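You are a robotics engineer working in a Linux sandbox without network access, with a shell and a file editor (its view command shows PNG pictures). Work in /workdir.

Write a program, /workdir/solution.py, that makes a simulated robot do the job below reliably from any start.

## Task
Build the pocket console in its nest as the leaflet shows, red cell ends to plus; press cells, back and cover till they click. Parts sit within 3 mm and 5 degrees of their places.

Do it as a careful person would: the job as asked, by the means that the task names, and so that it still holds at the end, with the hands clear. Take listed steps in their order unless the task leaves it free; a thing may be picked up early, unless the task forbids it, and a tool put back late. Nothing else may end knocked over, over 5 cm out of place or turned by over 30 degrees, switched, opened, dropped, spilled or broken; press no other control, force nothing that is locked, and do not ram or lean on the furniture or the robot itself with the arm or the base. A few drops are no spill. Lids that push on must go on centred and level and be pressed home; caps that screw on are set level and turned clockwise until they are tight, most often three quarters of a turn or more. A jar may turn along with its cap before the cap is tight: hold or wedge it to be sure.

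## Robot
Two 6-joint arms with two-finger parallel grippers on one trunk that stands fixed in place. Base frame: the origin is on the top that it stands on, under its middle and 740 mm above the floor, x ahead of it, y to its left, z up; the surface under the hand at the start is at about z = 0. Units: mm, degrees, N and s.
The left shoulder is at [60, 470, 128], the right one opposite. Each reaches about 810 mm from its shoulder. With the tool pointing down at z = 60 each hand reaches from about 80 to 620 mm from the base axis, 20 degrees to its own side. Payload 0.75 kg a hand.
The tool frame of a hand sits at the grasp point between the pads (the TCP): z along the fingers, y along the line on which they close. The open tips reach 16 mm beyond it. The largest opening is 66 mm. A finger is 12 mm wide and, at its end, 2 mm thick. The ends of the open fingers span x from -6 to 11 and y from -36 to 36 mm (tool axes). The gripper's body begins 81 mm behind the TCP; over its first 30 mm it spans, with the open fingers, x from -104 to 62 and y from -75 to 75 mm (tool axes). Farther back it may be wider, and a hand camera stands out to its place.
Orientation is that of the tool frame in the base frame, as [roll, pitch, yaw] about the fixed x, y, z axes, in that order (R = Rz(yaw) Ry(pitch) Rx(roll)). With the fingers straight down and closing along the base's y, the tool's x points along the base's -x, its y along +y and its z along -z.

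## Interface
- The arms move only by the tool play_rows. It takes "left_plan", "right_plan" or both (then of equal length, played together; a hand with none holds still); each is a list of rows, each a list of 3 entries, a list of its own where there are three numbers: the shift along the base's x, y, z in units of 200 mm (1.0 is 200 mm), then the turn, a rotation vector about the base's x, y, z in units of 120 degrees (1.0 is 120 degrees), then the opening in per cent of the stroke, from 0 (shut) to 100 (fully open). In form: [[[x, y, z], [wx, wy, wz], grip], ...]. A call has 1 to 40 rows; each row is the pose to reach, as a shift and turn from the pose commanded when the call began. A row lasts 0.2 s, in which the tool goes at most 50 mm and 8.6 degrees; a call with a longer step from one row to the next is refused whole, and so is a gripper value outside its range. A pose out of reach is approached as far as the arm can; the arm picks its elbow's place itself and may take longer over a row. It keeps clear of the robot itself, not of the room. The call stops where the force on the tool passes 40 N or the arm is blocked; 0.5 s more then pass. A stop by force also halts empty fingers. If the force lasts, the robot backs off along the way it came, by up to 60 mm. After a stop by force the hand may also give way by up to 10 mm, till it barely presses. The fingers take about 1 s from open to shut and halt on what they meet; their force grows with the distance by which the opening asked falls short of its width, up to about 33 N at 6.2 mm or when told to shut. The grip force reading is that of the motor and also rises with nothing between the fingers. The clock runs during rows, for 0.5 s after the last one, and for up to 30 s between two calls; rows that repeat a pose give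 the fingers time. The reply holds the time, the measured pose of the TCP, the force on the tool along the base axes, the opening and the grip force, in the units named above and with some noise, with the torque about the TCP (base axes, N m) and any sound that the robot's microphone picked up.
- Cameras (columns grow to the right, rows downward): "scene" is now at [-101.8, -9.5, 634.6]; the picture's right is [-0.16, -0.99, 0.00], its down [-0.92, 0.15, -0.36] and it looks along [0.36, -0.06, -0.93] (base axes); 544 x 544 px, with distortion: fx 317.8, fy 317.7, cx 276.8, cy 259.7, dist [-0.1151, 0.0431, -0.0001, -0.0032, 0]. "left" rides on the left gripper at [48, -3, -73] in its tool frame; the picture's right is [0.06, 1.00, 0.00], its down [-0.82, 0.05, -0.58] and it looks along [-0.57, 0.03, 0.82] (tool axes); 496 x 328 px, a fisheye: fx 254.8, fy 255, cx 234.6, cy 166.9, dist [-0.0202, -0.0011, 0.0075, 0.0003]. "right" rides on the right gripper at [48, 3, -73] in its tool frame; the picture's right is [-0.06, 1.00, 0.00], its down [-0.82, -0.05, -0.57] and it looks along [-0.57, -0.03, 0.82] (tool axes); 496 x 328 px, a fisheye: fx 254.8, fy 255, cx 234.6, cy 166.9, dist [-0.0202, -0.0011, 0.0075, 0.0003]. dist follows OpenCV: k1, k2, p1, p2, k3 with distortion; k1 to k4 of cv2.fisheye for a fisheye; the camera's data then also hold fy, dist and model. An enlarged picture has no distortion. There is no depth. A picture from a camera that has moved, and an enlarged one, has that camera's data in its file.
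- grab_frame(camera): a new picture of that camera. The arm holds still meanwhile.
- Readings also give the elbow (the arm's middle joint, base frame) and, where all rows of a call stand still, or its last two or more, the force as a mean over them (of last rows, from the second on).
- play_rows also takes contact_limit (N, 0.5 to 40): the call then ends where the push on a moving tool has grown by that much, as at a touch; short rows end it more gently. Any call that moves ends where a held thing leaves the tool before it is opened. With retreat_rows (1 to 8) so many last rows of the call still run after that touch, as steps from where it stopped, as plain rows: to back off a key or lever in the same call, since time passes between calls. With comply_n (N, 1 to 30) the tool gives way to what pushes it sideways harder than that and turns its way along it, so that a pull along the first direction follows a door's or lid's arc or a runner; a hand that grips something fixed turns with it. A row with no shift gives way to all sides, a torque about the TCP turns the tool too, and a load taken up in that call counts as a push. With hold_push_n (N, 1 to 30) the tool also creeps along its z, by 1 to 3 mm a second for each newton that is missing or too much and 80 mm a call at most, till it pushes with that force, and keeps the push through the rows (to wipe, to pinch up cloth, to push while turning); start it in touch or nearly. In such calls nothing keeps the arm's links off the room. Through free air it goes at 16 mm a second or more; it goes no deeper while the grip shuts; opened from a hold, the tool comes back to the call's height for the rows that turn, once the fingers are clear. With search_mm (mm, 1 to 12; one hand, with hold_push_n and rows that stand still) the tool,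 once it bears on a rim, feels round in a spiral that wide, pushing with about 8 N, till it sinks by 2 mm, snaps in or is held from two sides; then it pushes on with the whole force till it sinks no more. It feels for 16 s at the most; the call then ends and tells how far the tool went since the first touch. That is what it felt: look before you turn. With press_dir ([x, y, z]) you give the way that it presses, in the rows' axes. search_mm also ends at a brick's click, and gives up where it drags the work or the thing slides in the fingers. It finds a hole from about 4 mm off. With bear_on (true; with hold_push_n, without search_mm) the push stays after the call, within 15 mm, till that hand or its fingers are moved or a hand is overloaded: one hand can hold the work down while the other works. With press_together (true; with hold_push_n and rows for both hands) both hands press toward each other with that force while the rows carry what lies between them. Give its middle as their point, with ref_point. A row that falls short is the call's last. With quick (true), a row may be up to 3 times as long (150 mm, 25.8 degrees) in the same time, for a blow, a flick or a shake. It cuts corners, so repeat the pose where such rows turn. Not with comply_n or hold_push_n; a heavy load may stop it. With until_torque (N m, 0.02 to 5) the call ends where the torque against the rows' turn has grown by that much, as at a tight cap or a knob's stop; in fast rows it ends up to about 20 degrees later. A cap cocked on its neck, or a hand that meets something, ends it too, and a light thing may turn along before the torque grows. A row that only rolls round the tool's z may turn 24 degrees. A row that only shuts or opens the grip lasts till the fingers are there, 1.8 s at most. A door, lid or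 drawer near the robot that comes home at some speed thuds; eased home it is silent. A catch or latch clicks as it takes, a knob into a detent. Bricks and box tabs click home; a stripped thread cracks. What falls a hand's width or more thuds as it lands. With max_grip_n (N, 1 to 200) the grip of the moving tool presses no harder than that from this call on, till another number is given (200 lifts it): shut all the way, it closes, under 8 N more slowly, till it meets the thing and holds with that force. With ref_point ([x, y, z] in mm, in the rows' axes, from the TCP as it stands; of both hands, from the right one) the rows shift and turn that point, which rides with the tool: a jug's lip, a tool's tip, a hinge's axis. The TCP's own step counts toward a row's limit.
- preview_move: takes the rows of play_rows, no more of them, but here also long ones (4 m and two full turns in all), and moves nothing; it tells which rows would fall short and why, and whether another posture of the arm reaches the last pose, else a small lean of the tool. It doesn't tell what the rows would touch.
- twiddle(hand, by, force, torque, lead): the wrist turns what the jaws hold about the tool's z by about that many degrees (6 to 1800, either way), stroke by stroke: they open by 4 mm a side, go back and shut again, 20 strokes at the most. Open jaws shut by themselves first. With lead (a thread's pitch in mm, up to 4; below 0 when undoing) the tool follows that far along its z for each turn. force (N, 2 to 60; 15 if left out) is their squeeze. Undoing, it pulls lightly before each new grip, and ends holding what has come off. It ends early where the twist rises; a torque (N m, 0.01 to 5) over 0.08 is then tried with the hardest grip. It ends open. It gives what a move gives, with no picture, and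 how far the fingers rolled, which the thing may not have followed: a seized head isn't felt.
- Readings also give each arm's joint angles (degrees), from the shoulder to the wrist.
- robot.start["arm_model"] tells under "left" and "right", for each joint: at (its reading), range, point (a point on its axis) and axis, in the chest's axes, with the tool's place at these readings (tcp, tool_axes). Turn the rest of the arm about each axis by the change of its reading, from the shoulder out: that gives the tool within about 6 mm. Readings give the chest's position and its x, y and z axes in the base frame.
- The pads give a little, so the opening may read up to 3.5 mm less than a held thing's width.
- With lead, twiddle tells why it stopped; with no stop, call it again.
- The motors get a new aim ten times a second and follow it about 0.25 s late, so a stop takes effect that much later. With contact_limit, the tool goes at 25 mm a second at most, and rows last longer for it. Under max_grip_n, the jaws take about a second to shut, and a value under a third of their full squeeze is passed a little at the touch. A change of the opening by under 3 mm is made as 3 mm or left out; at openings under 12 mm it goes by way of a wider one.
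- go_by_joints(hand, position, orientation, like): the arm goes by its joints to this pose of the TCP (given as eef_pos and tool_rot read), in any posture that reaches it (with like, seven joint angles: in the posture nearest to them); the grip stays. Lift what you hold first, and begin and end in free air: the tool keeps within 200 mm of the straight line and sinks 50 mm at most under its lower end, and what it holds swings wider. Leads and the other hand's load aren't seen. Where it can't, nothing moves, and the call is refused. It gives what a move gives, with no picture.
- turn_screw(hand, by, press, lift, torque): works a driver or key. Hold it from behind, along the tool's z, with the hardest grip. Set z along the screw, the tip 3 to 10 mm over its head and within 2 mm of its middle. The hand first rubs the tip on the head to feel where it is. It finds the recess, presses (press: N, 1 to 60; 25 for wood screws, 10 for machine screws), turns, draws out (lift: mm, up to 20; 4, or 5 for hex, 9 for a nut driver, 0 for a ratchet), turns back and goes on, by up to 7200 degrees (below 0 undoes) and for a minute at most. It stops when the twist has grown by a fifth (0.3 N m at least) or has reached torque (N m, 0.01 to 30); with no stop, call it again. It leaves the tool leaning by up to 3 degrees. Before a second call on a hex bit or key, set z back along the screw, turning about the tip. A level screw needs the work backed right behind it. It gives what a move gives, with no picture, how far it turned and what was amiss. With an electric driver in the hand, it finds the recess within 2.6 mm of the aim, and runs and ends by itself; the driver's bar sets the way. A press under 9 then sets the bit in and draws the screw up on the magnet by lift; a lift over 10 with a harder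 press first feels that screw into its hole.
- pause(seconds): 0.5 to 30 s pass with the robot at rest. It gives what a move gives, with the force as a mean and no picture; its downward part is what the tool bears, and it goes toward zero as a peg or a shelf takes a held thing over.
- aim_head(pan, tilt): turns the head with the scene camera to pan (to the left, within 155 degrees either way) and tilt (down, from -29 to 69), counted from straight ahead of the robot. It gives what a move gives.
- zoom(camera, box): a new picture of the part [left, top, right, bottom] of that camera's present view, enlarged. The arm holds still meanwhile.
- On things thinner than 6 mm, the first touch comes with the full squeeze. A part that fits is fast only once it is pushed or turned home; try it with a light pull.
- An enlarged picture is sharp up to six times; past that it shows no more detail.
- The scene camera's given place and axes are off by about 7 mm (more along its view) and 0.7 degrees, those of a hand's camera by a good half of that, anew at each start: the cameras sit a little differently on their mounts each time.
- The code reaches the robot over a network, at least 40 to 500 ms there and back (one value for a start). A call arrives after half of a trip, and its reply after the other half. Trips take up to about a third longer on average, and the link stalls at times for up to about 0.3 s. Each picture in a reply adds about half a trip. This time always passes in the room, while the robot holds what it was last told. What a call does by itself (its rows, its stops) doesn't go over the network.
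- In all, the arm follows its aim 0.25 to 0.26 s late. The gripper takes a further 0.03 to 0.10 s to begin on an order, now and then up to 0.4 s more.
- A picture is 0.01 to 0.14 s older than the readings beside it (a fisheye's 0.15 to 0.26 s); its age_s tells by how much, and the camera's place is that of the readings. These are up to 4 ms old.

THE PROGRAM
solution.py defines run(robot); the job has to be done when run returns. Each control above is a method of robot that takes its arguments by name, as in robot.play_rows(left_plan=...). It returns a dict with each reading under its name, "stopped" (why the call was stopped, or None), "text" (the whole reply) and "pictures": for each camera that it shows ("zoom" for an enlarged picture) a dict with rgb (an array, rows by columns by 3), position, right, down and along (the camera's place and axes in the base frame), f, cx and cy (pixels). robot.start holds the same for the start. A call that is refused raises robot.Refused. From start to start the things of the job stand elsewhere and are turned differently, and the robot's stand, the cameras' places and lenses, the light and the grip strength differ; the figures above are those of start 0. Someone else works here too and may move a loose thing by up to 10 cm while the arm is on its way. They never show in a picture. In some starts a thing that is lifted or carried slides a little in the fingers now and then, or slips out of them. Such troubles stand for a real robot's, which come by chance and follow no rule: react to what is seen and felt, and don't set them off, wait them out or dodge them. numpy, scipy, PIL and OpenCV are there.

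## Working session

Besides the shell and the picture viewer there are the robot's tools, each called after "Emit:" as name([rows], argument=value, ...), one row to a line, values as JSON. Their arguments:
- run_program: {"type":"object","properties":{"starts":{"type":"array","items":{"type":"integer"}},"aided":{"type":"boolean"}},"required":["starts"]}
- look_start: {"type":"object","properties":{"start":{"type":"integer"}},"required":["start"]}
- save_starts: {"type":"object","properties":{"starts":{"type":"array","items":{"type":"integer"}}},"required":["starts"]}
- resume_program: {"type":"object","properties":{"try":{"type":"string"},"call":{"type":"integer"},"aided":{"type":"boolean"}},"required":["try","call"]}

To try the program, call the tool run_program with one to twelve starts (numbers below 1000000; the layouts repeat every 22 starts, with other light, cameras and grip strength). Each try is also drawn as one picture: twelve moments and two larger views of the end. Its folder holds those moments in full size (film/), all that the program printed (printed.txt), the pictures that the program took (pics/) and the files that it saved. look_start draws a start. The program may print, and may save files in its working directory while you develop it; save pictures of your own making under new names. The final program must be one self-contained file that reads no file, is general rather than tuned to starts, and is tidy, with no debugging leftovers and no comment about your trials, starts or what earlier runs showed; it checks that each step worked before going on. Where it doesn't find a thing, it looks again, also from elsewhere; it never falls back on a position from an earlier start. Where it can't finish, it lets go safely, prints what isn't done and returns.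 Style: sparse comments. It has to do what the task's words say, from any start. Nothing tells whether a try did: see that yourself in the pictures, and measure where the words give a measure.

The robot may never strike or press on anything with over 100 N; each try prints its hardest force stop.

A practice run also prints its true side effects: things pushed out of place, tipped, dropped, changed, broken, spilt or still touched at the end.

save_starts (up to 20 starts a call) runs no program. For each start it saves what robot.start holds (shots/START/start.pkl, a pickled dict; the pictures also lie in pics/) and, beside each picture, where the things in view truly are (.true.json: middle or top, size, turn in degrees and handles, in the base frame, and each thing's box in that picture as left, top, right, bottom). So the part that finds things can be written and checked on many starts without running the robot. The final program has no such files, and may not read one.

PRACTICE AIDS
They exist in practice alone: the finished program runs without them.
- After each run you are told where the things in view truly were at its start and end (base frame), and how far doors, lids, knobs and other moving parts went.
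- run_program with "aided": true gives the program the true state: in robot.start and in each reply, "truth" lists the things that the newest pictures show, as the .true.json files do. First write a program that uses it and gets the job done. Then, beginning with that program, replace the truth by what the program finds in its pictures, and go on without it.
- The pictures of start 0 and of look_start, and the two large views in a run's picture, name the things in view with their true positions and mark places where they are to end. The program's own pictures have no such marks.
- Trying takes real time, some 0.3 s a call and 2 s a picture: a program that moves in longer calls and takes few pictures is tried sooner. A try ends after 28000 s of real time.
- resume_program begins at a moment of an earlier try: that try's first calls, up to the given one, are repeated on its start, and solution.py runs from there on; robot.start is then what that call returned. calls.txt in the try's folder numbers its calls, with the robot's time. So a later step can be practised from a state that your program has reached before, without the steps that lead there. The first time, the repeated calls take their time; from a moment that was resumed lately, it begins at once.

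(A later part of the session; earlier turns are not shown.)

Emit:
run_program(starts=[176,177,179,181,182,183,184,187,189,191,196,197])

```text
start 176: the program ran to its end; ended at 2190 s after 1680 calls; force stops 0; side effects: none; picture: runs/033_start176/film.png
truly, at the start (base frame, mm): screen module middle [192.0, -219.0, 14.0], turned -90.0 degrees; small speaker middle [95.0, -337.0, 8.0], turned 138.0 degrees; cross keycap middle [139.0, -371.0, 8.0], turned -45.0 degrees; round orange keycap middle [59.0, -238.0, 10.0], turned 62.0 degrees; round teal keycap middle [86.0, -182.0, 10.0], turned -112.0 degrees; shoulder keycap middle [90.0, -231.0, 15.0], turned -90.0 degrees; shoulder keycap middle [90.0, -295.0, 15.0], turned -90.0 degrees; round contact pad middle [194.0, -325.0, 13.0], turned -90.0 degrees; oval contact pad middle [138.0, -323.0, 13.0], turned -90.0 degrees; console main board middle [145.0, 195.0, 20.0], turned -94.0 degrees; small cell middle [84.0, 153.0, 14.0], turned -94.0 degrees; small cell middle [52.0, 155.0, 14.0], turned -94.0 degrees; console back middle [219.0, 190.0, 12.0], turned -94.0 degrees; battery cover middle [75.0, 246.0, 15.0], turned -94.0 degrees; yellow cloth middle [289.0, 487.0, 16.0], its own corners [[265.0, 555.0, 1.0], [214.0, 472.0, 1.0], [344.0, 367.0, 1.0], [384.0, 545.0, 1.0]], 34% lying open; orange t-shirt middle [299.0, -530.0, 30.0], its own corners (two of the hem, then the upper outer ends) [[221.0, -509.0, 2.0], [288.0, -559.0, 5.0], [286.0, -615.0, 1.0], [243.0, -441.0, 1.0]], the middle of its top edge [396.0, -555.0, 9.0], 18% lying open
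truly, at the end (base frame, mm): console back middle [170.0, -30.0, 42.0], turned -90.0 degrees; battery cover middle [170.0, -30.0, 51.0], turned -90.0 degrees; key tray middle [140.0, -265.0, 15.0], turned -90.0 degrees; board tray middle [143.0, 195.0, 15.0], turned -94.0 degrees; yellow cloth middle [289.0, 487.0, 16.0], its own corners [[265.0, 555.0, 1.0], [214.0, 472.0, 1.0], [344.0, 367.0, 1.0], [384.0, 545.0, 1.0]], 34% lying open; orange t-shirt middle [299.0, -530.0, 30.0], its own corners (two of the hem, then the upper outer ends) [[221.0, -509.0, 2.0], [288.0, -559.0, 5.0], [286.0, -615.0, 1.0], [243.0, -441.0, 1.0]], the middle of its top edge [396.0, -555.0, 9.0], 18% lying open; console face middle [170.0, -29.0, 29.0], turned -90.0 degrees; assembly nest middle [170.0, -30.0, 13.0], turned -90.0 degrees; pocket console leaflet middle [428.0, 59.0, 133.0], turned -94.0 degrees; teal handheld middle [220.0, 660.0, 9.0], turned 0.0 degrees

start 177: the program ran to its end; ended at 1818 s after 1274 calls; force stops 0; side effects: none; picture: runs/033_start177/film.png
truly, at the start (base frame, mm): screen module middle [192.0, -219.0, 14.0], turned -90.0 degrees; small speaker middle [62.0, -183.0, 11.0], turned 61.0 degrees; cross keycap middle [91.0, -335.0, 10.0], turned 82.0 degrees; round orange keycap middle [136.0, -161.0, 6.0], turned -33.0 degrees; shoulder keycap middle [90.0, -231.0, 15.0], turned -90.0 degrees; shoulder keycap middle [90.0, -295.0, 15.0], turned -90.0 degrees; round contact pad middle [194.0, -325.0, 13.0], turned -90.0 degrees; oval contact pad middle [138.0, -323.0, 13.0], turned -90.0 degrees; console main board middle [136.0, 226.0, 20.0], turned -93.0 degrees; small cell middle [76.0, 183.0, 14.0],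 turned -93.0 degrees; small cell middle [44.0, 185.0, 14.0], turned -93.0 degrees; console back middle [210.0, 222.0, 12.0], turned -93.0 degrees; battery cover middle [65.0, 276.0, 15.0], turned -93.0 degrees; pocket console leaflet middle [419.0, 84.0, 133.0], turned -91.0 degrees; console face middle [170.0, -30.0, 29.0], turned -90.0 degrees; assembly nest middle [170.0, -30.0, 13.0], turned -90.0 degrees
truly, at the end (base frame, mm): console back middle [170.0, -30.0, 40.0], turned -89.0 degrees; battery cover middle [170.0, -30.0, 50.0], turned -89.0 degrees; key tray middle [140.0, -265.0, 15.0], turned -90.0 degrees; board tray middle [134.0, 226.0, 15.0], turned -93.0 degrees; yellow cloth middle [289.0, 487.0, 16.0], its own corners [[265.0, 555.0, 1.0], [214.0, 472.0, 1.0], [344.0, 367.0, 1.0], [384.0, 545.0, 1.0]], 34% lying open; orange t-shirt middle [299.0, -530.0, 30.0], its own corners (two of the hem, then the upper outer ends) [[221.0, -509.0, 2.0], [288.0, -559.0, 5.0], [286.0, -615.0, 1.0], [243.0, -441.0, 1.0]], the middle of its top edge [396.0, -555.0, 9.0], 18% lying open; pocket console leaflet middle [419.0, 84.0, 133.0], turned -91.0 degrees; console face middle [170.0, -30.0, 29.0], turned -89.0 degrees; assembly nest middle [170.0, -30.0, 13.0], turned -90.0 degrees; teal handheld middle [220.0, 660.0, 9.0], turned 0.0 degrees

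start 179: the program ran to its end; ended at 1484 s after 1337 calls; force stops 0; side effects: none; picture: runs/033_start179/film.png
truly, at the start (base frame, mm): screen module middle [195.0, -216.0, 14.0], turned -89.0 degrees; small speaker middle [110.0, -347.0, 8.0], turned 47.0 degrees; cross keycap middle [199.0, -276.0, 16.0], turned -89.0 degrees; round orange keycap middle [84.0, -186.0, 10.0], turned 4.0 degrees; round teal keycap middle [190.0, -160.0, 6.0], turned -10.0 degrees; shoulder keycap middle [93.0, -231.0, 15.0], turned -89.0 degrees; shoulder keycap middle [95.0, -295.0, 15.0], turned -89.0 degrees; round contact pad middle [200.0, -322.0, 13.0], turned -89.0 degrees; oval contact pad middle [144.0, -322.0, 13.0], turned -89.0 degrees; console main board middle [158.0, 196.0, 20.0], turned -83.0 degrees; small cell middle [107.0, 143.0, 14.0], turned -83.0 degrees; small cell middle [75.0, 139.0, 14.0], turned -83.0 degrees; console back middle [232.0, 206.0, 12.0], turned -83.0 degrees; battery cover middle [79.0, 232.0, 15.0], turned -83.0 degrees; pocket console leaflet middle [430.0, 23.0, 133.0], turned -85.0 degrees; console face middle [170.0, -30.0, 29.0], turned -90.0 degrees
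truly, at the end (base frame, mm): console back middle [170.0, -30.0, 40.0], turned -90.0 degrees; battery cover middle [170.0, -30.0, 50.0], turned -91.0 degrees; key tray middle [144.0, -264.0, 15.0], turned -89.0 degrees; board tray middle [156.0, 196.0, 15.0], turned -83.0 degrees; yellow cloth middle [290.0, 486.0, 16.0], its own corners [[265.0, 555.0, 1.0], [214.0, 472.0, 1.0], [344.0, 367.0, 1.0], [384.0, 545.0, 1.0]], 34% lying open; orange t-shirt middle [298.0, -530.0, 30.0], its own corners (two of the hem, then the upper outer ends) [[221.0, -510.0, 2.0], [288.0, -559.0, 5.0], [286.0, -616.0, 1.0], [243.0, -441.0, 1.0]], the middle of its top edge [396.0, -555.0, 9.0], 18% lying open; console face middle [170.0, -30.0, 29.0], turned -90.0 degrees; assembly nest middle [170.0, -30.0, 13.0], turned -90.0 degrees; teal handheld middle [220.0, 660.0, 9.0], turned 0.0 degrees; pocket console leaflet middle [430.0, 23.0, 133.0], turned -85.0 degrees; brown mailer right inner wall middle [76.0, 719.0, 2.0], turned to 0.0 degrees (shut 90.0, open 0.0)
truly, parts that move: brown mailer right inner wall turns from 90 (shut) to 0 (open) degrees: 0 at the start, 0 to 0 on the way, 0 at the end

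start 181: the program ran to its end; ended at 1834 s after 1492 calls; force stops 0; side effects: none; picture: runs/033_start181/film.png
truly, at the start (base frame, mm): screen module middle [189.0, -221.0, 14.0], turned -90.0 degrees; small speaker middle [170.0, -167.0, 9.0], turned -175.0 degrees; cross keycap middle [191.0, -281.0, 16.0], turned -90.0 degrees; round orange keycap middle [224.0, -163.0, 6.0], turned 91.0 degrees; round teal keycap middle [70.0, -345.0, 10.0], turned -14.0 degrees; shoulder keycap middle [86.0, -233.0, 15.0], turned -90.0 degrees; shoulder keycap middle [86.0, -297.0, 15.0], turned -90.0 degrees; round contact pad middle [191.0, -327.0, 13.0], turned -90.0 degrees; oval contact pad middle [135.0, -325.0, 13.0], turned -90.0 degrees; console main board middle [157.0, 199.0, 20.0], turned -90.0 degrees; small cell middle [99.0, 152.0, 14.0], turned -90.0 degrees; small cell middle [67.0, 152.0, 14.0], turned -90.0 degrees; console back middle [231.0, 199.0, 12.0], turned -90.0 degrees; battery cover middle [82.0, 244.0, 15.0], turned -90.0 degrees; pocket console leaflet middle [430.0, -27.0, 133.0], turned -87.0 degrees; console face middle [170.0, -30.0, 29.0], turned -90.0 degrees
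truly, at the end (base frame, mm): console back middle [170.0, -29.0, 40.0], turned -90.0 degrees; battery cover middle [170.0, -29.0, 50.0], turned -90.0 degrees; key tray middle [137.0, -267.0, 15.0], turned -90.0 degrees; board tray middle [155.0, 199.0, 15.0], turned -90.0 degrees; yellow cloth middle [289.0, 487.0, 16.0], its own corners [[265.0, 555.0, 1.0], [214.0, 472.0, 1.0], [344.0, 367.0, 1.0], [384.0, 545.0, 1.0]], 34% lying open; orange t-shirt middle [299.0, -530.0, 30.0], its own corners (two of the hem, then the upper outer ends) [[221.0, -509.0, 2.0], [288.0, -559.0, 5.0], [286.0, -615.0, 1.0], [243.0, -441.0, 1.0]], the middle of its top edge [396.0, -555.0, 9.0], 18% lying open; console face middle [170.0, -29.0, 29.0], turned -90.0 degrees; assembly nest middle [170.0, -30.0, 13.0], turned -90.0 degrees; teal handheld middle [220.0, 660.0, 9.0], turned 0.0 degrees; pocket console leaflet middle [430.0, -27.0, 133.0], turned -87.0 degrees; brown mailer right inner wall middle [76.0, 719.0, 2.0], turned to 0.0 degrees (shut 90.0, open 0.0)
truly, parts that move: brown mailer right inner wall turns from 90 (shut) to 0 (open) degrees: 0 at the start, 0 to 0 on the way, 0 at the end

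start 182: the program ran to its end; ended at 1494 s after 1430 calls; force stops 0; side effects: none; picture: runs/033_start182/film.png
truly, at the start (base frame, mm): screen module middle [192.0, -219.0, 14.0], turned -90.0 degrees; small speaker middle [61.0, -190.0, 11.0], turned -177.0 degrees; cross keycap middle [194.0, -279.0, 16.0], turned -90.0 degrees; round orange keycap middle [121.0, -217.0, 10.0], turned 68.0 degrees; round teal keycap middle [69.0, -335.0, 10.0], turned 149.0 degrees; shoulder keycap middle [90.0, -231.0, 15.0], turned -90.0 degrees; shoulder keycap middle [90.0, -295.0, 15.0], turned -90.0 degrees; round contact pad middle [194.0, -325.0, 13.0], turned -90.0 degrees; oval contact pad middle [138.0, -323.0, 13.0], turned -90.0 degrees; console main board middle [147.0, 196.0, 20.0], turned -81.0 degrees; small cell middle [97.0, 142.0, 14.0], turned -81.0 degrees; small cell middle [66.0, 137.0, 14.0], turned -81.0 degrees; console back middle [220.0, 208.0, 12.0], turned -81.0 degrees; battery cover middle [67.0, 230.0, 15.0], turned -81.0 degrees; pocket console leaflet middle [433.0, -83.0, 133.0], turned -81.0 degrees; console face middle [170.0, -30.0, 29.0], turned -90.0 degrees
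truly, at the end (base frame, mm): console back middle [170.0, -29.0, 40.0], turned -90.0 degrees; battery cover middle [170.0, -29.0, 50.0], turned -90.0 degrees; key tray middle [140.0, -265.0, 15.0], turned -90.0 degrees; board tray middle [145.0, 196.0, 15.0], turned -81.0 degrees; yellow cloth middle [289.0, 487.0, 16.0], its own corners [[265.0, 555.0, 1.0], [214.0, 472.0, 1.0], [344.0, 367.0, 1.0], [384.0, 545.0, 1.0]], 34% lying open; orange t-shirt middle [299.0, -530.0, 30.0], its own corners (two of the hem, then the upper outer ends) [[221.0, -509.0, 2.0], [288.0, -559.0, 5.0], [286.0, -615.0, 1.0], [243.0, -441.0, 1.0]], the middle of its top edge [396.0, -555.0, 9.0], 18% lying open; console face middle [170.0, -29.0, 29.0], turned -90.0 degrees; pocket console leaflet middle [433.0, -83.0, 133.0], turned -81.0 degrees; assembly nest middle [170.0, -30.0, 13.0], turned -90.0 degrees; teal handheld middle [220.0, 660.0, 9.0], turned 0.0 degrees

start 183: the program ran to its end; ended at 1301 s after 1230 calls; force stops 0; side effects: none; picture: runs/033_start183/film.png
truly, at the start (base frame, mm): screen module middle [192.0, -219.0, 14.0], turned -90.0 degrees; small speaker middle [111.0, -178.0, 12.0], turned 36.0 degrees; cross keycap middle [57.0, -213.0, 14.0], turned 53.0 degrees; round orange keycap middle [239.0, -187.0, 6.0], turned -69.0 degrees; round teal keycap middle [65.0, -290.0, 10.0], turned -79.0 degrees; shoulder keycap middle [90.0, -231.0, 15.0], turned -90.0 degrees; shoulder keycap middle [90.0, -295.0, 15.0], turned -90.0 degrees; round contact pad middle [194.0, -325.0, 13.0], turned -90.0 degrees; oval contact pad middle [138.0, -323.0, 13.0], turned -90.0 degrees; console main board middle [151.0, 212.0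, 20.0], turned -107.0 degrees; small cell middle [82.0, 185.0, 14.0], turned -107.0 degrees; small cell middle [52.0, 195.0, 14.0], turned -107.0 degrees; console back middle [227.0, 172.0, 12.0], turned 78.0 degrees; battery cover middle [94.0, 278.0, 15.0], turned -107.0 degrees; pocket console leaflet middle [426.0, -77.0, 133.0], turned -92.0 degrees; console face middle [170.0, -30.0, 29.0], turned -90.0 degrees
truly, at the end (base frame, mm): console back middle [170.0, -30.0, 40.0], turned -90.0 degrees; battery cover middle [170.0, -30.0, 50.0], turned -90.0 degrees; key tray middle [140.0, -265.0, 15.0], turned -90.0 degrees; board tray middle [149.0, 212.0, 15.0], turned -107.0 degrees; yellow cloth middle [290.0, 486.0, 16.0], its own corners [[265.0, 555.0, 1.0], [214.0, 472.0, 1.0], [344.0, 367.0, 1.0], [384.0, 545.0, 1.0]], 34% lying open; orange t-shirt middle [298.0, -530.0, 30.0], its own corners (two of the hem, then the upper outer ends) [[221.0, -510.0, 2.0], [288.0, -559.0, 5.0], [286.0, -616.0, 1.0], [243.0, -441.0, 1.0]], the middle of its top edge [396.0, -555.0, 9.0], 18% lying open; console face middle [170.0, -30.0, 29.0], turned -90.0 degrees; pocket console leaflet middle [426.0, -77.0, 133.0], turned -92.0 degrees; assembly nest middle [170.0, -30.0, 13.0], turned -90.0 degrees; teal handheld middle [220.0, 660.0, 9.0], turned 0.0 degrees

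start 184: the program ran to its end; ended at 3384 s after 2205 calls; force stops 1, the hardest at 40 N; side effects: none; picture: runs/033_start184/film.png
truly, at the start (base frame, mm): screen module middle [190.0, -220.0, 14.0], turned -91.0 degrees; small speaker middle [125.0, -177.0, 12.0], turned -76.0 degrees; cross keycap middle [121.0, -273.0, 10.0], turned -162.0 degrees; round orange keycap middle [87.0, -180.0, 10.0], turned 112.0 degrees; round teal keycap middle [61.0, -305.0, 10.0], turned -154.0 degrees; shoulder keycap middle [88.0, -230.0, 15.0], turned -91.0 degrees; shoulder keycap middle [87.0, -294.0, 15.0], turned -91.0 degrees; round contact pad middle [191.0, -326.0, 13.0], turned -91.0 degrees; oval contact pad middle [135.0, -323.0, 13.0], turned -91.0 degrees; console main board middle [137.0, 198.0, 20.0], turned -85.0 degrees; small cell middle [83.0, 147.0, 14.0], turned -85.0 degrees; small cell middle [51.0, 143.0, 14.0], turned -85.0 degrees; console back middle [210.0, 205.0, 12.0], turned -85.0 degrees; battery cover middle [59.0, 237.0, 15.0], turned -85.0 degrees; pocket console leaflet middle [417.0, -77.0, 133.0], turned -81.0 degrees; console face middle [170.0, -30.0, 29.0], turned -90.0 degrees
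truly, at the end (base frame, mm): console main board middle [170.0, -31.0, 38.0], turned -91.0 degrees; small cell middle [183.0, -32.0, 40.0], turned -91.0 degrees; small cell middle [157.0, -31.0, 40.0], turned -92.0 degrees; console back middle [170.0, -32.0, 40.0], turned -91.0 degrees; battery cover middle [142.0, 71.0, 17.0], turned 90.0 degrees; key tray middle [138.0, -265.0, 15.0], turned -91.0 degrees; board tray middle [135.0, 198.0, 15.0], turned -85.0 degrees; yellow cloth middle [289.0, 487.0, 16.0], its own corners [[265.0, 555.0, 1.0], [214.0, 472.0, 1.0], [344.0, 367.0, 1.0], [384.0, 545.0, 1.0]], 34% lying open; orange t-shirt middle [299.0, -530.0, 30.0], its own corners (two of the hem, then the upper outer ends) [[221.0, -509.0, 2.0], [288.0, -559.0, 5.0], [286.0, -615.0, 1.0], [243.0, -441.0, 1.0]], the middle of its top edge [396.0, -555.0, 9.0], 18% lying open; pocket console leaflet middle [417.0, -77.0, 133.0], turned -81.0 degrees; console face middle [170.0, -32.0, 29.0], turned -91.0 degrees; assembly nest middle [170.0, -32.0, 13.0], turned -90.0 degrees; teal handheld middle [220.0, 660.0, 9.0], turned 0.0 degrees
Stopped because the cover is not where it was. Not fitted: cover.

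start 187: the program ran to its end; ended at 1758 s after 1436 calls; force stops 0; side effects: none; picture: runs/033_start187/film.png
truly, at the start (base frame, mm): screen module middle [192.0, -169.0, 14.0], turned -90.0 degrees; small speaker middle [43.0, -121.0, 9.0], turned 129.0 degrees; cross keycap middle [92.0, -317.0, 11.0], turned -175.0 degrees; round orange keycap middle [77.0, -130.0, 10.0], turned -17.0 degrees; round teal keycap middle [58.0, -207.0, 10.0], turned 64.0 degrees; shoulder keycap middle [90.0, -181.0, 15.0], turned -90.0 degrees; shoulder keycap middle [90.0, -245.0, 15.0], turned -90.0 degrees; round contact pad middle [194.0, -275.0, 13.0], turned -90.0 degrees; oval contact pad middle [138.0, -273.0, 13.0], turned -90.0 degrees; console main board middle [145.0, 248.0, 20.0], turned -95.0 degrees; small cell middle [83.0, 207.0, 14.0], turned -95.0 degrees; small cell middle [51.0, 210.0, 14.0], turned -95.0 degrees; console back middle [219.0, 242.0, 12.0], turned -95.0 degrees; battery cover middle [75.0, 300.0, 15.0], turned -95.0 degrees; pocket console leaflet middle [414.0, -60.0, 133.0], turned -92.0 degrees; console face middle [170.0, 20.0, 29.0], turned -90.0 degrees
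truly, at the end (base frame, mm): shoulder keycap middle [198.0, -32.0, 27.0], turned -90.0 degrees; console back middle [170.0, 21.0, 42.0], turned -91.0 degrees; battery cover middle [170.0, 21.0, 51.0], turned -90.0 degrees; board tray middle [143.0, 249.0, 15.0], turned -95.0 degrees; key tray middle [140.0, -215.0, 15.0], turned -90.0 degrees; orange t-shirt middle [299.0, -480.0, 30.0], its own corners (two of the hem, then the upper outer ends) [[221.0, -459.0, 2.0], [288.0, -509.0, 5.0], [286.0, -565.0, 1.0], [243.0, -391.0, 1.0]], the middle of its top edge [396.0, -505.0, 9.0], 18% lying open; yellow cloth middle [289.0, 537.0, 16.0], its own corners [[265.0, 605.0, 1.0], [214.0, 522.0, 1.0], [344.0, 417.0, 1.0], [384.0, 595.0, 1.0]], 34% lying open; pocket console leaflet middle [414.0, -60.0, 133.0], turned -92.0 degrees; console face middle [170.0, 20.0, 29.0], turned -90.0 degrees; assembly nest middle [170.0, 20.0, 13.0], turned -90.0 degrees; teal handheld middle [220.0, 710.0, 9.0], turned 0.0 degrees

start 189: the program ran to its end; ended at 1391 s after 1247 calls; force stops 0; side effects: none; picture: runs/033_start189/film.png
truly, at the start (base frame, mm): screen module middle [178.0, -218.0, 14.0], turned -87.0 degrees; small speaker middle [52.0, -194.0, 8.0], turned 113.0 degrees; cross keycap middle [111.0, -179.0, 14.0], turned 145.0 degrees; round orange keycap middle [125.0, -249.0, 16.0], turned -87.0 degrees; round teal keycap middle [181.0, -297.0, 10.0], turned 2.0 degrees; shoulder keycap middle [76.0, -235.0, 15.0], turned -87.0 degrees; shoulder keycap middle [80.0, -299.0, 15.0], turned -87.0 degrees; round contact pad middle [186.0, -323.0, 13.0], turned -87.0 degrees; oval contact pad middle [130.0, -324.0, 13.0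], turned -87.0 degrees; console main board middle [151.0, 210.0, 20.0], turned -111.0 degrees; small cell middle [80.0, 189.0, 14.0], turned -111.0 degrees; small cell middle [50.0, 200.0, 14.0], turned -111.0 degrees; console back middle [220.0, 184.0, 12.0], turned -111.0 degrees; battery cover middle [98.0, 280.0, 15.0], turned -111.0 degrees; pocket console leaflet middle [426.0, -29.0, 133.0], turned -93.0 degrees; console face middle [170.0, -30.0, 29.0], turned -90.0 degrees
truly, at the end (base frame, mm): console back middle [170.0, -30.0, 40.0], turned -90.0 degrees; battery cover middle [170.0, -30.0, 50.0], turned -90.0 degrees; key tray middle [128.0, -266.0, 15.0], turned -87.0 degrees; board tray middle [149.0, 211.0, 15.0], turned -111.0 degrees; yellow cloth middle [290.0, 486.0, 16.0], its own corners [[265.0, 555.0, 1.0], [214.0, 472.0, 1.0], [344.0, 367.0, 1.0], [384.0, 545.0, 1.0]], 34% lying open; orange t-shirt middle [298.0, -530.0, 30.0], its own corners (two of the hem, then the upper outer ends) [[221.0, -510.0, 2.0], [288.0, -559.0, 5.0], [286.0, -616.0, 1.0], [243.0, -441.0, 1.0]], the middle of its top edge [396.0, -555.0, 9.0], 18% lying open; console face middle [170.0, -30.0, 29.0], turned -90.0 degrees; assembly nest middle [170.0, -30.0, 13.0], turned -90.0 degrees; teal handheld middle [220.0, 660.0, 9.0], turned 0.0 degrees; pocket console leaflet middle [426.0, -29.0, 133.0], turned -93.0 degrees

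start 191: the program ran to its end; ended at 1462 s after 1346 calls; force stops 0; side effects: none; picture: runs/033_start191/film.png
truly, at the start (base frame, mm): screen module middle [192.0, -219.0, 14.0], turned -90.0 degrees; small speaker middle [31.0, -193.0, 4.0], turned 9.0 degrees; cross keycap middle [194.0, -279.0, 16.0], turned -90.0 degrees; round orange keycap middle [161.0, -278.0, 10.0], turned 27.0 degrees; round teal keycap middle [133.0, -179.0, 10.0], turned -44.0 degrees; shoulder keycap middle [90.0, -231.0, 15.0], turned -90.0 degrees; shoulder keycap middle [90.0, -295.0, 15.0], turned -90.0 degrees; round contact pad middle [194.0, -325.0, 13.0], turned -90.0 degrees; oval contact pad middle [138.0, -323.0, 13.0], turned -90.0 degrees; console main board middle [131.0, 191.0, 20.0], turned -85.0 degrees; small cell middle [77.0, 140.0, 14.0], turned -85.0 degrees; small cell middle [45.0, 138.0, 14.0], turned -85.0 degrees; console back middle [204.0, 197.0, 12.0], turned -85.0 degrees; battery cover middle [53.0, 231.0, 15.0], turned -85.0 degrees; yellow cloth middle [289.0, 487.0, 16.0], its own corners [[265.0, 555.0, 1.0], [214.0, 472.0, 1.0], [344.0, 367.0, 1.0], [384.0, 545.0, 1.0]], 34% lying open; teal handheld middle [220.0, 660.0, 9.0], turned 0.0 degrees
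truly, at the end (base frame, mm): console back middle [170.0, -29.0, 40.0], turned -90.0 degrees; battery cover middle [170.0, -29.0, 50.0], turned -90.0 degrees; key tray middle [140.0, -265.0, 15.0], turned -90.0 degrees; board tray middle [129.0, 191.0, 15.0], turned -85.0 degrees; yellow cloth middle [289.0, 487.0, 16.0], its own corners [[265.0, 555.0, 1.0], [214.0, 472.0, 1.0], [344.0, 367.0, 1.0], [384.0, 545.0, 1.0]], 34% lying open; orange t-shirt middle [299.0, -530.0, 30.0], its own corners (two of the hem, then the upper outer ends) [[221.0, -509.0, 2.0], [288.0, -559.0, 5.0], [286.0, -615.0, 1.0], [243.0, -441.0, 1.0]], the middle of its top edge [396.0, -555.0, 9.0], 18% lying open; pocket console leaflet middle [419.0, -68.0, 133.0], turned -79.0 degrees; console face middle [170.0, -29.0, 29.0], turned -90.0 degrees; assembly nest middle [170.0, -30.0, 13.0], turned -90.0 degrees; teal handheld middle [220.0, 660.0, 9.0], turned 0.0 degrees

start 196: the program ran to its end; ended at 1945 s after 1567 calls; force stops 0; side effects: none; picture: runs/033_start196/film.png
truly, at the start (base frame, mm): screen module middle [192.0, -219.0, 14.0], turned -90.0 degrees; small speaker middle [140.0, -189.0, 8.0], turned -93.0 degrees; cross keycap middle [44.0, -204.0, 11.0], turned 178.0 degrees; round orange keycap middle [137.0, -367.0, 6.0], turned -24.0 degrees; round teal keycap middle [143.0, -232.0, 10.0], turned 71.0 degrees; shoulder keycap middle [90.0, -231.0, 15.0], turned -90.0 degrees; shoulder keycap middle [90.0, -295.0, 15.0], turned -90.0 degrees; round contact pad middle [194.0, -325.0, 13.0], turned -90.0 degrees; oval contact pad middle [138.0, -323.0, 13.0], turned -90.0 degrees; console main board middle [142.0, 180.0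, 20.0], turned -90.0 degrees; small cell middle [84.0, 134.0, 14.0], turned -90.0 degrees; small cell middle [52.0, 134.0, 14.0], turned -90.0 degrees; console back middle [216.0, 179.0, 12.0], turned -90.0 degrees; battery cover middle [68.0, 226.0, 15.0], turned -90.0 degrees; yellow cloth middle [290.0, 486.0, 16.0], its own corners [[265.0, 555.0, 1.0], [214.0, 472.0, 1.0], [344.0, 367.0, 1.0], [384.0, 545.0, 1.0]], 34% lying open; teal handheld middle [220.0, 660.0, 9.0], turned 0.0 degrees
truly, at the end (base frame, mm): console back middle [170.0, -30.0, 40.0], turned -90.0 degrees; battery cover middle [170.0, -30.0, 50.0], turned -90.0 degrees; key tray middle [143.0, -261.0, 15.0], turned -90.0 degrees; board tray middle [140.0, 180.0, 15.0], turned -90.0 degrees; yellow cloth middle [290.0, 486.0, 16.0], its own corners [[265.0, 555.0, 1.0], [214.0, 472.0, 1.0], [344.0, 367.0, 1.0], [384.0, 545.0, 1.0]], 34% lying open; orange t-shirt middle [298.0, -530.0, 30.0], its own corners (two of the hem, then the upper outer ends) [[221.0, -510.0, 2.0], [288.0, -559.0, 5.0], [286.0, -616.0, 1.0], [243.0, -441.0, 1.0]], the middle of its top edge [396.0, -555.0, 9.0], 18% lying open; console face middle [170.0, -30.0, 29.0], turned -90.0 degrees; assembly nest middle [170.0, -30.0, 13.0], turned -90.0 degrees; teal handheld middle [220.0, 660.0, 9.0], turned 0.0 degrees; pocket console leaflet middle [427.0, -20.0, 133.0], turned -85.0 degrees

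start 197: the program ran to its end; ended at 1467 s after 1445 calls; force stops 0; side effects: none; picture: runs/033_start197/film.png
truly, at the start (base frame, mm): screen module middle [192.0, -219.0, 14.0], turned -90.0 degrees; small speaker middle [108.0, -181.0, 11.0], turned -139.0 degrees; cross keycap middle [57.0, -253.0, 14.0], turned -149.0 degrees; round orange keycap middle [189.0, -172.0, 16.0], turned -12.0 degrees; round teal keycap middle [66.0, -350.0, 10.0], turned 71.0 degrees; shoulder keycap middle [90.0, -231.0, 15.0], turned -90.0 degrees; shoulder keycap middle [90.0, -295.0, 15.0], turned -90.0 degrees; round contact pad middle [194.0, -325.0, 13.0], turned -90.0 degrees; oval contact pad middle [138.0, -323.0, 13.0], turned -90.0 degrees; console main board middle [140.0, 201.0, 20.0], turned -93.0 degrees; small cell middle [80.0, 158.0, 14.0], turned -93.0 degrees; small cell middle [48.0, 160.0, 14.0], turned -93.0 degrees; console back middle [214.0, 197.0, 12.0], turned -93.0 degrees; battery cover middle [69.0, 251.0, 15.0], turned -93.0 degrees; pocket console leaflet middle [429.0, -96.0, 133.0], turned -96.0 degrees; console face middle [170.0, -30.0, 29.0], turned -90.0 degrees
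truly, at the end (base frame, mm): console back middle [170.0, -29.0, 40.0], turned -90.0 degrees; battery cover middle [170.0, -29.0, 50.0], turned -90.0 degrees; key tray middle [140.0, -265.0, 15.0], turned -90.0 degrees; board tray middle [139.0, 201.0, 15.0], turned -93.0 degrees; yellow cloth middle [289.0, 487.0, 16.0], its own corners [[265.0, 555.0, 1.0], [214.0, 472.0, 1.0], [344.0, 367.0, 1.0], [384.0, 545.0, 1.0]], 34% lying open; orange t-shirt middle [299.0, -530.0, 30.0], its own corners (two of the hem, then the upper outer ends) [[221.0, -509.0, 2.0], [288.0, -559.0, 5.0], [286.0, -615.0, 1.0], [243.0, -441.0, 1.0]], the middle of its top edge [396.0, -555.0, 9.0], 18% lying open; pocket console leaflet middle [429.0, -96.0, 133.0], turned -96.0 degrees; console face middle [170.0, -29.0, 29.0], turned -90.0 degrees; assembly nest middle [170.0, -30.0, 13.0], turned -90.0 degrees; teal handheld middle [220.0, 660.0, 9.0], turned 0.0 degrees
```

View /workdir/runs/033_start187/film.png

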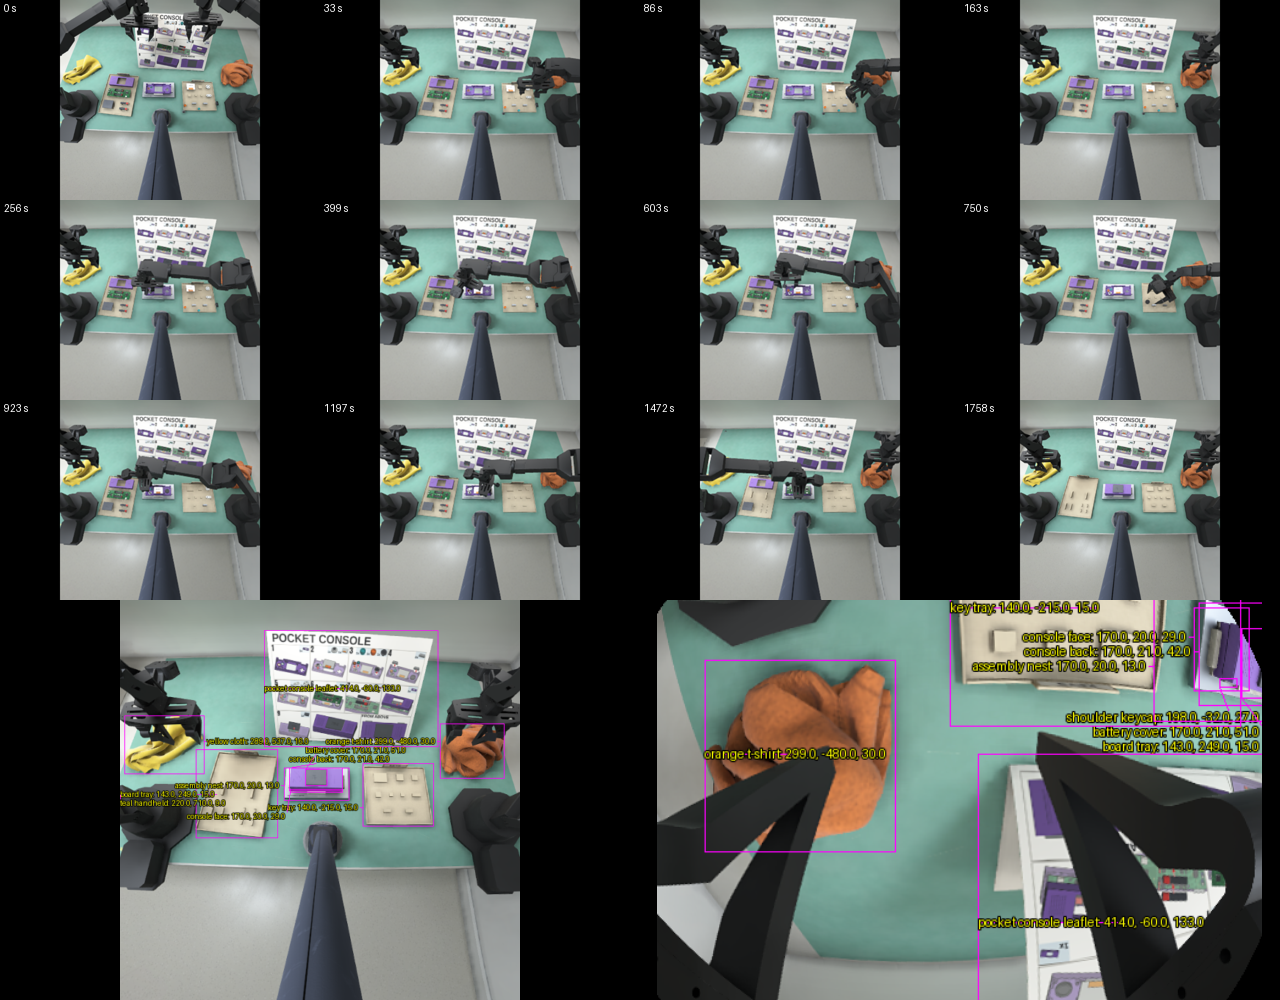

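```bash
cd /workdir; ls runs/033_start187 runs/033_start187/film; ls runs/033_start187/pics | tail -30; tail -5 runs/033_start187/calls.txt | cut -c1-250; cat build.sh; cat exp/log.py
```

```text
runs/033_start187:
calls.txt
film
film.png
pics
printed.txt
solution.py

runs/033_start187/film:
00_0s.png
01_33s.png
02_86s.png
03_163s.png
04_256s.png
05_399s.png
06_603s.png
07_750s.png
08_923s.png
09_1197s.png
10_1472s.png
11_1758s.png
909_right.json
909_right.png
910_zoom.json
910_zoom.png
920_zoom.json
920_zoom.png
927_zoom.json
927_zoom.png
931_right.json
931_right.png
932_zoom.json
932_zoom.png
945_right.json
945_right.png
949_zoom.json
949_zoom.png
970_right.json
970_right.png
971_zoom.json
971_zoom.png
975_right.json
975_right.png
976_zoom.json
976_zoom.png
982_right.json
982_right.png
983_zoom.json
983_zoom.png
997_zoom.json
997_zoom.png
1432 1751.5 s play_rows
1433 1751.8 s grab_frame
1434 1752.4 s zoom
1435 1753.0 s preview_move
1436 1758.2 s play_rows
#!/bin/sh
cat src/*.py exp/log.py exp/$1.py > ${2:-solution.py}


import pickle, time
LOG=[]; _P=[]; T00=time.time()
def say(*a):
    _P.append(' '.join(str(np.round(x,2)) if isinstance(x,(float,np.ndarray,np.floating)) else str(x) for x in a)); open('say.txt','a').write(_P[-1]+'\n')
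np.set_printoptions(precision=2,suppress=True,linewidth=200,legacy="1.25")
NPIC=[0]; VIEWS={}; NOW=[0.0]; BENCH=[None]
_pic=Eye.picture
def _picture(self,point=None,radius=0.0):
    v=_pic(self,point,radius); NPIC[0]+=1; v.n=NPIC[0]; v.eye=self.name; v.width=getattr(self,'width',0)
    d={k:x for k,x in v.__dict__.items() if k not in('rgb','own','slopes')}; d['hand']=self.T; d['t']=NOW[0]; d['q']=getattr(self,'q',None)
    d['jpg']=cv2.imencode('.jpg',v.rgb[...,::-1],[cv2.IMWRITE_JPEG_QUALITY,96,cv2.IMWRITE_JPEG_SAMPLING_FACTOR,cv2.IMWRITE_JPEG_SAMPLING_FACTOR_444])[1]
    b=BENCH[0]
    if b: d['world']={t.name:t.T for t in b.fixtures+[p for p in b.parts if b.ground(p) is not None]}
    VIEWS[v.n]=d
    return v
Eye.picture=_picture
_read=Arm.read
_se=Arm.settle
def _settle(self):
    T0=self.T; n0=len(LOG); _se(self); d=gap(T0,self.T)
    if np.linalg.norm(d[:3])>0.35: say('     DRIFT',d,len(LOG)-n0)
Arm.settle=_settle
def _rd(self,reply):
    _read(self,reply); NOW[0]=reply['time']; self.reply=reply
    LOG.append(dict(kind='read',arm=self.name,t=reply['time'],q=self.q.copy(),T=self.T if self in self.calibration.slots else None,cmd=getattr(self,'command',None),w=self.width,opening=getattr(self,'opening',66),f=reply[self.name+'_ft_force'],ff=reply[self.name+'_finger_force'],stopped=reply.get('stopped'),truth=reply.get('truth'),
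       extra={k:v for k,v in reply.items() if not k.startswith(('stops','left','right','chest','head','pictures','text','truth','time','stopped','arm_model'))}))
    if LOG[-1]['extra'] or reply.get('stopped'): say('     EXTRA',LOG[-1]['extra'],reply.get('stopped'))
    for line in reply.get('text','').split('\n'):
        if any(w in line.lower() for w in ('click','sound','thud','heard')): say('     TEXT',line)
Arm.read=_rd
import traceback
def _short(x):
    if isinstance(x,Fit): return f'Fit({x.score:.2f},{int(x.count)})'
    if isinstance(x,(Part,Fixture,Eye)): return x.name
    if isinstance(x,np.ndarray) and x.shape==(4,4): return f'<{x[0,3]:.1f} {x[1,3]:.1f} {x[2,3]:.1f} l{lean(x):.0f}>'
    if isinstance(x,np.ndarray): return str(x) if x.size<7 else '..'
    if isinstance(x,(float,np.floating)): return f'{x:.2f}'
    if isinstance(x,(tuple,list)): return '('+' '.join(_short(y) for y in x[:7])+')'
    if isinstance(x,Grip): return f'grip{x.width}/{x.centre[2]}'
    return str(x)[:40]
DEPTH=[0]
def watch(cls,name,args=True):
    f=getattr(cls,name)
    def g(self,*a,**k):
        t0=NOW[0]; n0=len(LOG); DEPTH[0]+=1; r='?'
        try:
            r=f(self,*a,**k); return r
        except Exception as e: r='!! '+str(e); raise
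        finally:
            DEPTH[0]-=1; calls=sum(l['kind']=='read' for l in LOG[n0:])
            if name=='fit_in': say('     WALL',round(time.time()-T00),'cpu',round(time.process_time())); dump()
            say(f'{t0:4.0f}+{NOW[0]-t0:<3.0f}#{NPIC[0]:<3}'+' '*DEPTH[0]+name,*([_short(x) for x in a[:args if args is not True else 9]] if args else []),f'[{calls}]','->',r if isinstance(r,str) else _short(r),*([self.left(a[0]),gap(self.T,a[0])[3:].round(1)] if isinstance(self,Arm) else []))
            LOG.append(dict(kind='call',name=name,t0=t0,t=NOW[0],n0=n0,a=[x for x in a if isinstance(x,np.ndarray)]))
    setattr(cls,name,g)
for n in ('creep','guide','align'): watch(Arm,n,1)
for n in ('take_stock','study','locate','choose_grasp','resting','pick','set_down','seat','let_go','fit_in','attempt','press','recover','look_round','calibrate'): watch(Builder,n,2)
_lih=Builder.look_in_hand
def _look(self,arm):
    L=arm.load.local.copy(); n0=len(LOG); r=_lih(self,arm); m=shift(*arm.load.shape.middle); say('     in hand',f'#{NPIC[0]}',r,[round(l['score'],2) for l in LOG[n0:] if l['kind']=='fit'],gap(L@m,arm.load.local@m),'at',(arm.load.local@m)[:3,3],'hold z',(arm.hold@m)[2,3],'w',arm.width); return r
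Builder.look_in_hand=_look
_fit=fit
def fit(views,shape,T,*a,**k):
    F=_fit(views,shape,T,*a,**k); b=BENCH[0]
    name=([t.name for t in [b.face,b.keys,b.boards]+b.parts if t.shape is shape] or ['other'])[0] if b else '?'
    LOG.append(dict(kind='fit',name=name,views=[getattr(v,'n',0) for v in views],T0=T,T=F.T,score=F.score,count=F.count,t=NOW[0]))
    return F
_obs=Calibration.observe
def _observe(self,eye,fixture,found):
    c=shift(*apply(inv(found.T),found.centre)); d=gap(fixture.T@c,found.T@c); _obs(self,eye,fixture,found)
    say(f'{NOW[0]:4.0f}    #{NPIC[0]:<3}   obs',eye.name,fixture.name,found.score,int(found.count),d,eye.trim)
Calibration.observe=_observe
_bi=Bench.__init__
def _binit(self,robot):
    _bi(self,robot); BENCH[0]=self
Bench.__init__=_binit
def dump(): pickle.dump(dict(log=LOG,views=VIEWS),open('log.pkl','wb'))
_sits=Builder.inspect
def _s(self,arm,part):
    r=_sits(self,arm,part); F=[l for l in LOG if l['kind']=='fit'][-3:]; goal=part.base.T@part.seat; c=shift(*part.shape.middle); miss=gap(goal@c,part.like(part.T,goal)@c)
    say(f'{NOW[0]:4.0f}    #{NPIC[0]:<3}   SITS',part.name,np.round(r,1),miss.round(1),round(max(f['score'] for f in F),2),'C' if arm.clicked else ''); return r
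Builder.inspect=_s
_push=Arm.push
def _p(self,way):
    T=self.T; _push(self,way); say('     push',gap(T,self.T),'z',self.T[2,3],'f',np.array(self.reply[self.name+'_ft_force']),self.clicked)
Arm.push=_p
_cf=Arm.can_follow
def _c(self,path):
    pm=self.robot.preview_move; box=[]
    class R:
        def preview_move(s,**k): r=pm(**k); box.append(r['text']); return r
    robot,self.robot=self.robot,R()
    try: r=_cf(self,path)
    finally: self.robot=robot
    if not r: say('     ORACLE',len(path),round(min(map(self.leeway,path))),self.posed(q=path[-1])[:3,3].round(),box[0][28:130])
    return r
Arm.can_follow=_c
_mv=Arm.move
def _m(self,*poses):
    _mv(self,*poses); LOG.append(dict(kind='move',arm=self.name,t=NOW[0],miss=gap(poses[-1],self.T),T=poses[-1]))
Arm.move=_m
_run=run
def run(robot):
    try: _run(robot)
    except Exception: say(traceback.format_exc()[-1500:]); print('CRASH')
    finally: dump()
```

```bash
cd /workdir && cat mont.py | head -30; ls runs/033_start187/pics/*.png | sed 's/.*\///' | sort -n | tail -32 | tr '\n' ' '; echo; ls runs/033_start176/pics/*.png | sed 's/.*\///' | sort -n | tail -36 | tr '\n' ' '; echo; ls runs/033_start184/pics/*.png | sed 's/.*\///' | sort -n | tail -150 | tr '\n' ' '; grep -v "play_rows$\|zoom$\|grab_frame$\|preview_move$" runs/033_start187/calls.txt | head -20
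```

```text
import sys
from PIL import Image, ImageDraw
def mont(files,out,cols=3,scale=1.0,label=True):
    ims=[Image.open(f).convert('RGB') for f in files]
    w=max(i.width for i in ims); h=max(i.height for i in ims)
    w=int(w*scale); h=int(h*scale)
    rows=(len(ims)+cols-1)//cols
    M=Image.new('RGB',(w*cols,h*rows))
    for k,i in enumerate(ims):
        i=i.resize((int(i.width*scale),int(i.height*scale)),Image.LANCZOS)
        if label: ImageDraw.Draw(i).text((2,2),'/'.join(files[k].replace('/pics','').split('/')[-2:]),fill=(255,255,0))
        M.paste(i,((k%cols)*w,(k//cols)*h))
    M.save(out)
if __name__=='__main__':
    mont(sys.argv[4:],sys.argv[1],int(sys.argv[2]),float(sys.argv[3]))
1314_left.png 1327_left.png 1333_left.png 1337_left.png 1341_left.png 1342_left.png 1350_left.png 1351_left.png 1368_left.png 1369_zoom.png 1373_left.png 1374_zoom.png 1395_left.png 1396_zoom.png 1400_left.png 1401_zoom.png 1406_left.png 1407_zoom.png 1423_zoom.png 1429_zoom.png 1433_left.png 1434_zoom.png 1440_left.png 1441_zoom.png 1463_left.png 1464_zoom.png 1469_left.png 1470_zoom.png 1493_left.png 1494_zoom.png 1498_left.png 1499_zoom.png 
1539_zoom.png 1543_left.png 1544_zoom.png 1549_left.png 1550_left.png 1562_left.png 1568_left.png 1572_left.png 1576_left.png 1577_left.png 1586_left.png 1587_left.png 1613_left.png 1614_zoom.png 1618_left.png 1619_zoom.png 1640_left.png 1641_zoom.png 1645_left.png 1646_zoom.png 1651_left.png 1652_zoom.png 1666_zoom.png 1672_zoom.png 1677_left.png 1678_zoom.png 1688_left.png 1689_zoom.png 1710_left.png 1711_zoom.png 1715_left.png 1716_zoom.png 1741_left.png 1742_zoom.png 1746_left.png 1747_zoom.png 
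1832_left.png 1833_zoom.png 1840_left.png 1841_zoom.png 1845_left.png 1846_zoom.png 1850_zoom.png 1851_zoom.png 1852_zoom.png 1853_zoom.png 1854_zoom.png 1855_zoom.png 1859_left.png 1860_zoom.png 1864_left.png 1865_zoom.png 1869_left.png 1870_zoom.png 1875_left.png 1879_left.png 1880_zoom.png 1884_left.png 1885_zoom.png 1889_left.png 1890_zoom.png 1894_left.png 1898_left.png 1899_zoom.png 1904_left.png 1905_zoom.png 1909_left.png 1910_zoom.png 1914_left.png 1918_left.png 1919_zoom.png 1924_left.png 1925_zoom.png 1929_left.png 1930_zoom.png 1934_left.png 1938_left.png 1939_zoom.png 1943_left.png 1944_zoom.png 1948_left.png 1949_zoom.png 1953_left.png 1958_left.png 1963_left.png 1968_left.png 1972_left.png 1977_left.png 1984_right.png 1989_right.png 1994_right.png 1998_right.png 2006_left.png 2007_zoom.png 2011_left.png 2012_zoom.png 2017_left.png 2018_zoom.png 2025_right.png 2031_zoom.png 2032_zoom.png 2033_zoom.png 2034_zoom.png 2035_zoom.png 2036_zoom.png 2037_zoom.png 2038_zoom.png 2039_zoom.png 2043_left.png 2044_zoom.png 2048_left.png 2049_zoom.png 2053_left.png 2054_zoom.png 2058_left.png 2063_left.png 2067_left.png 2068_zoom.png 2072_left.png 2073_zoom.png 2077_left.png 2078_zoom.png 2082_left.png 2086_left.png 2093_left.png 2099_left.png 2103_left.png 2104_zoom.png 2109_left.png 2110_zoom.png 2114_left.png 2115_zoom.png 2120_left.png 2125_left.png 2126_zoom.png 2130_left.png 2131_zoom.png 2135_left.png 2136_zoom.png 2140_left.png 2145_left.png 2146_zoom.png 2150_left.png 2151_zoom.png 2155_left.png 2156_zoom.png 2160_left.png 2164_left.png 2165_zoom.png 2169_left.png 2170_zoom.png 2174_left.png 2175_zoom.png 2179_left.png 2187_right.png 2192_right.png 2197_right.png 2201_right.png 2207_left.png 2208_zoom.png 2215_right.png 2221_zoom.png 2222_zoom.png 2223_zoom.png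 2224_zoom.png 2225_zoom.png 2226_zoom.png 2227_zoom.png 2228_zoom.png 2229_zoom.png 2234_left.png 2235_zoom.png 2239_left.png 2240_zoom.png 2244_left.png 2245_zoom.png 2249_left.png 2254_left.png 2258_left.png 2259_zoom.png 2263_left.png 2264_zoom.png 2268_left.png 2269_zoom.png 2276_left.png 2277_zoom.png 1 1.2 s aim_head
5 6.3 s go_by_joints
8 10.5 s go_by_joints
423 590.7 s go_by_joints
```

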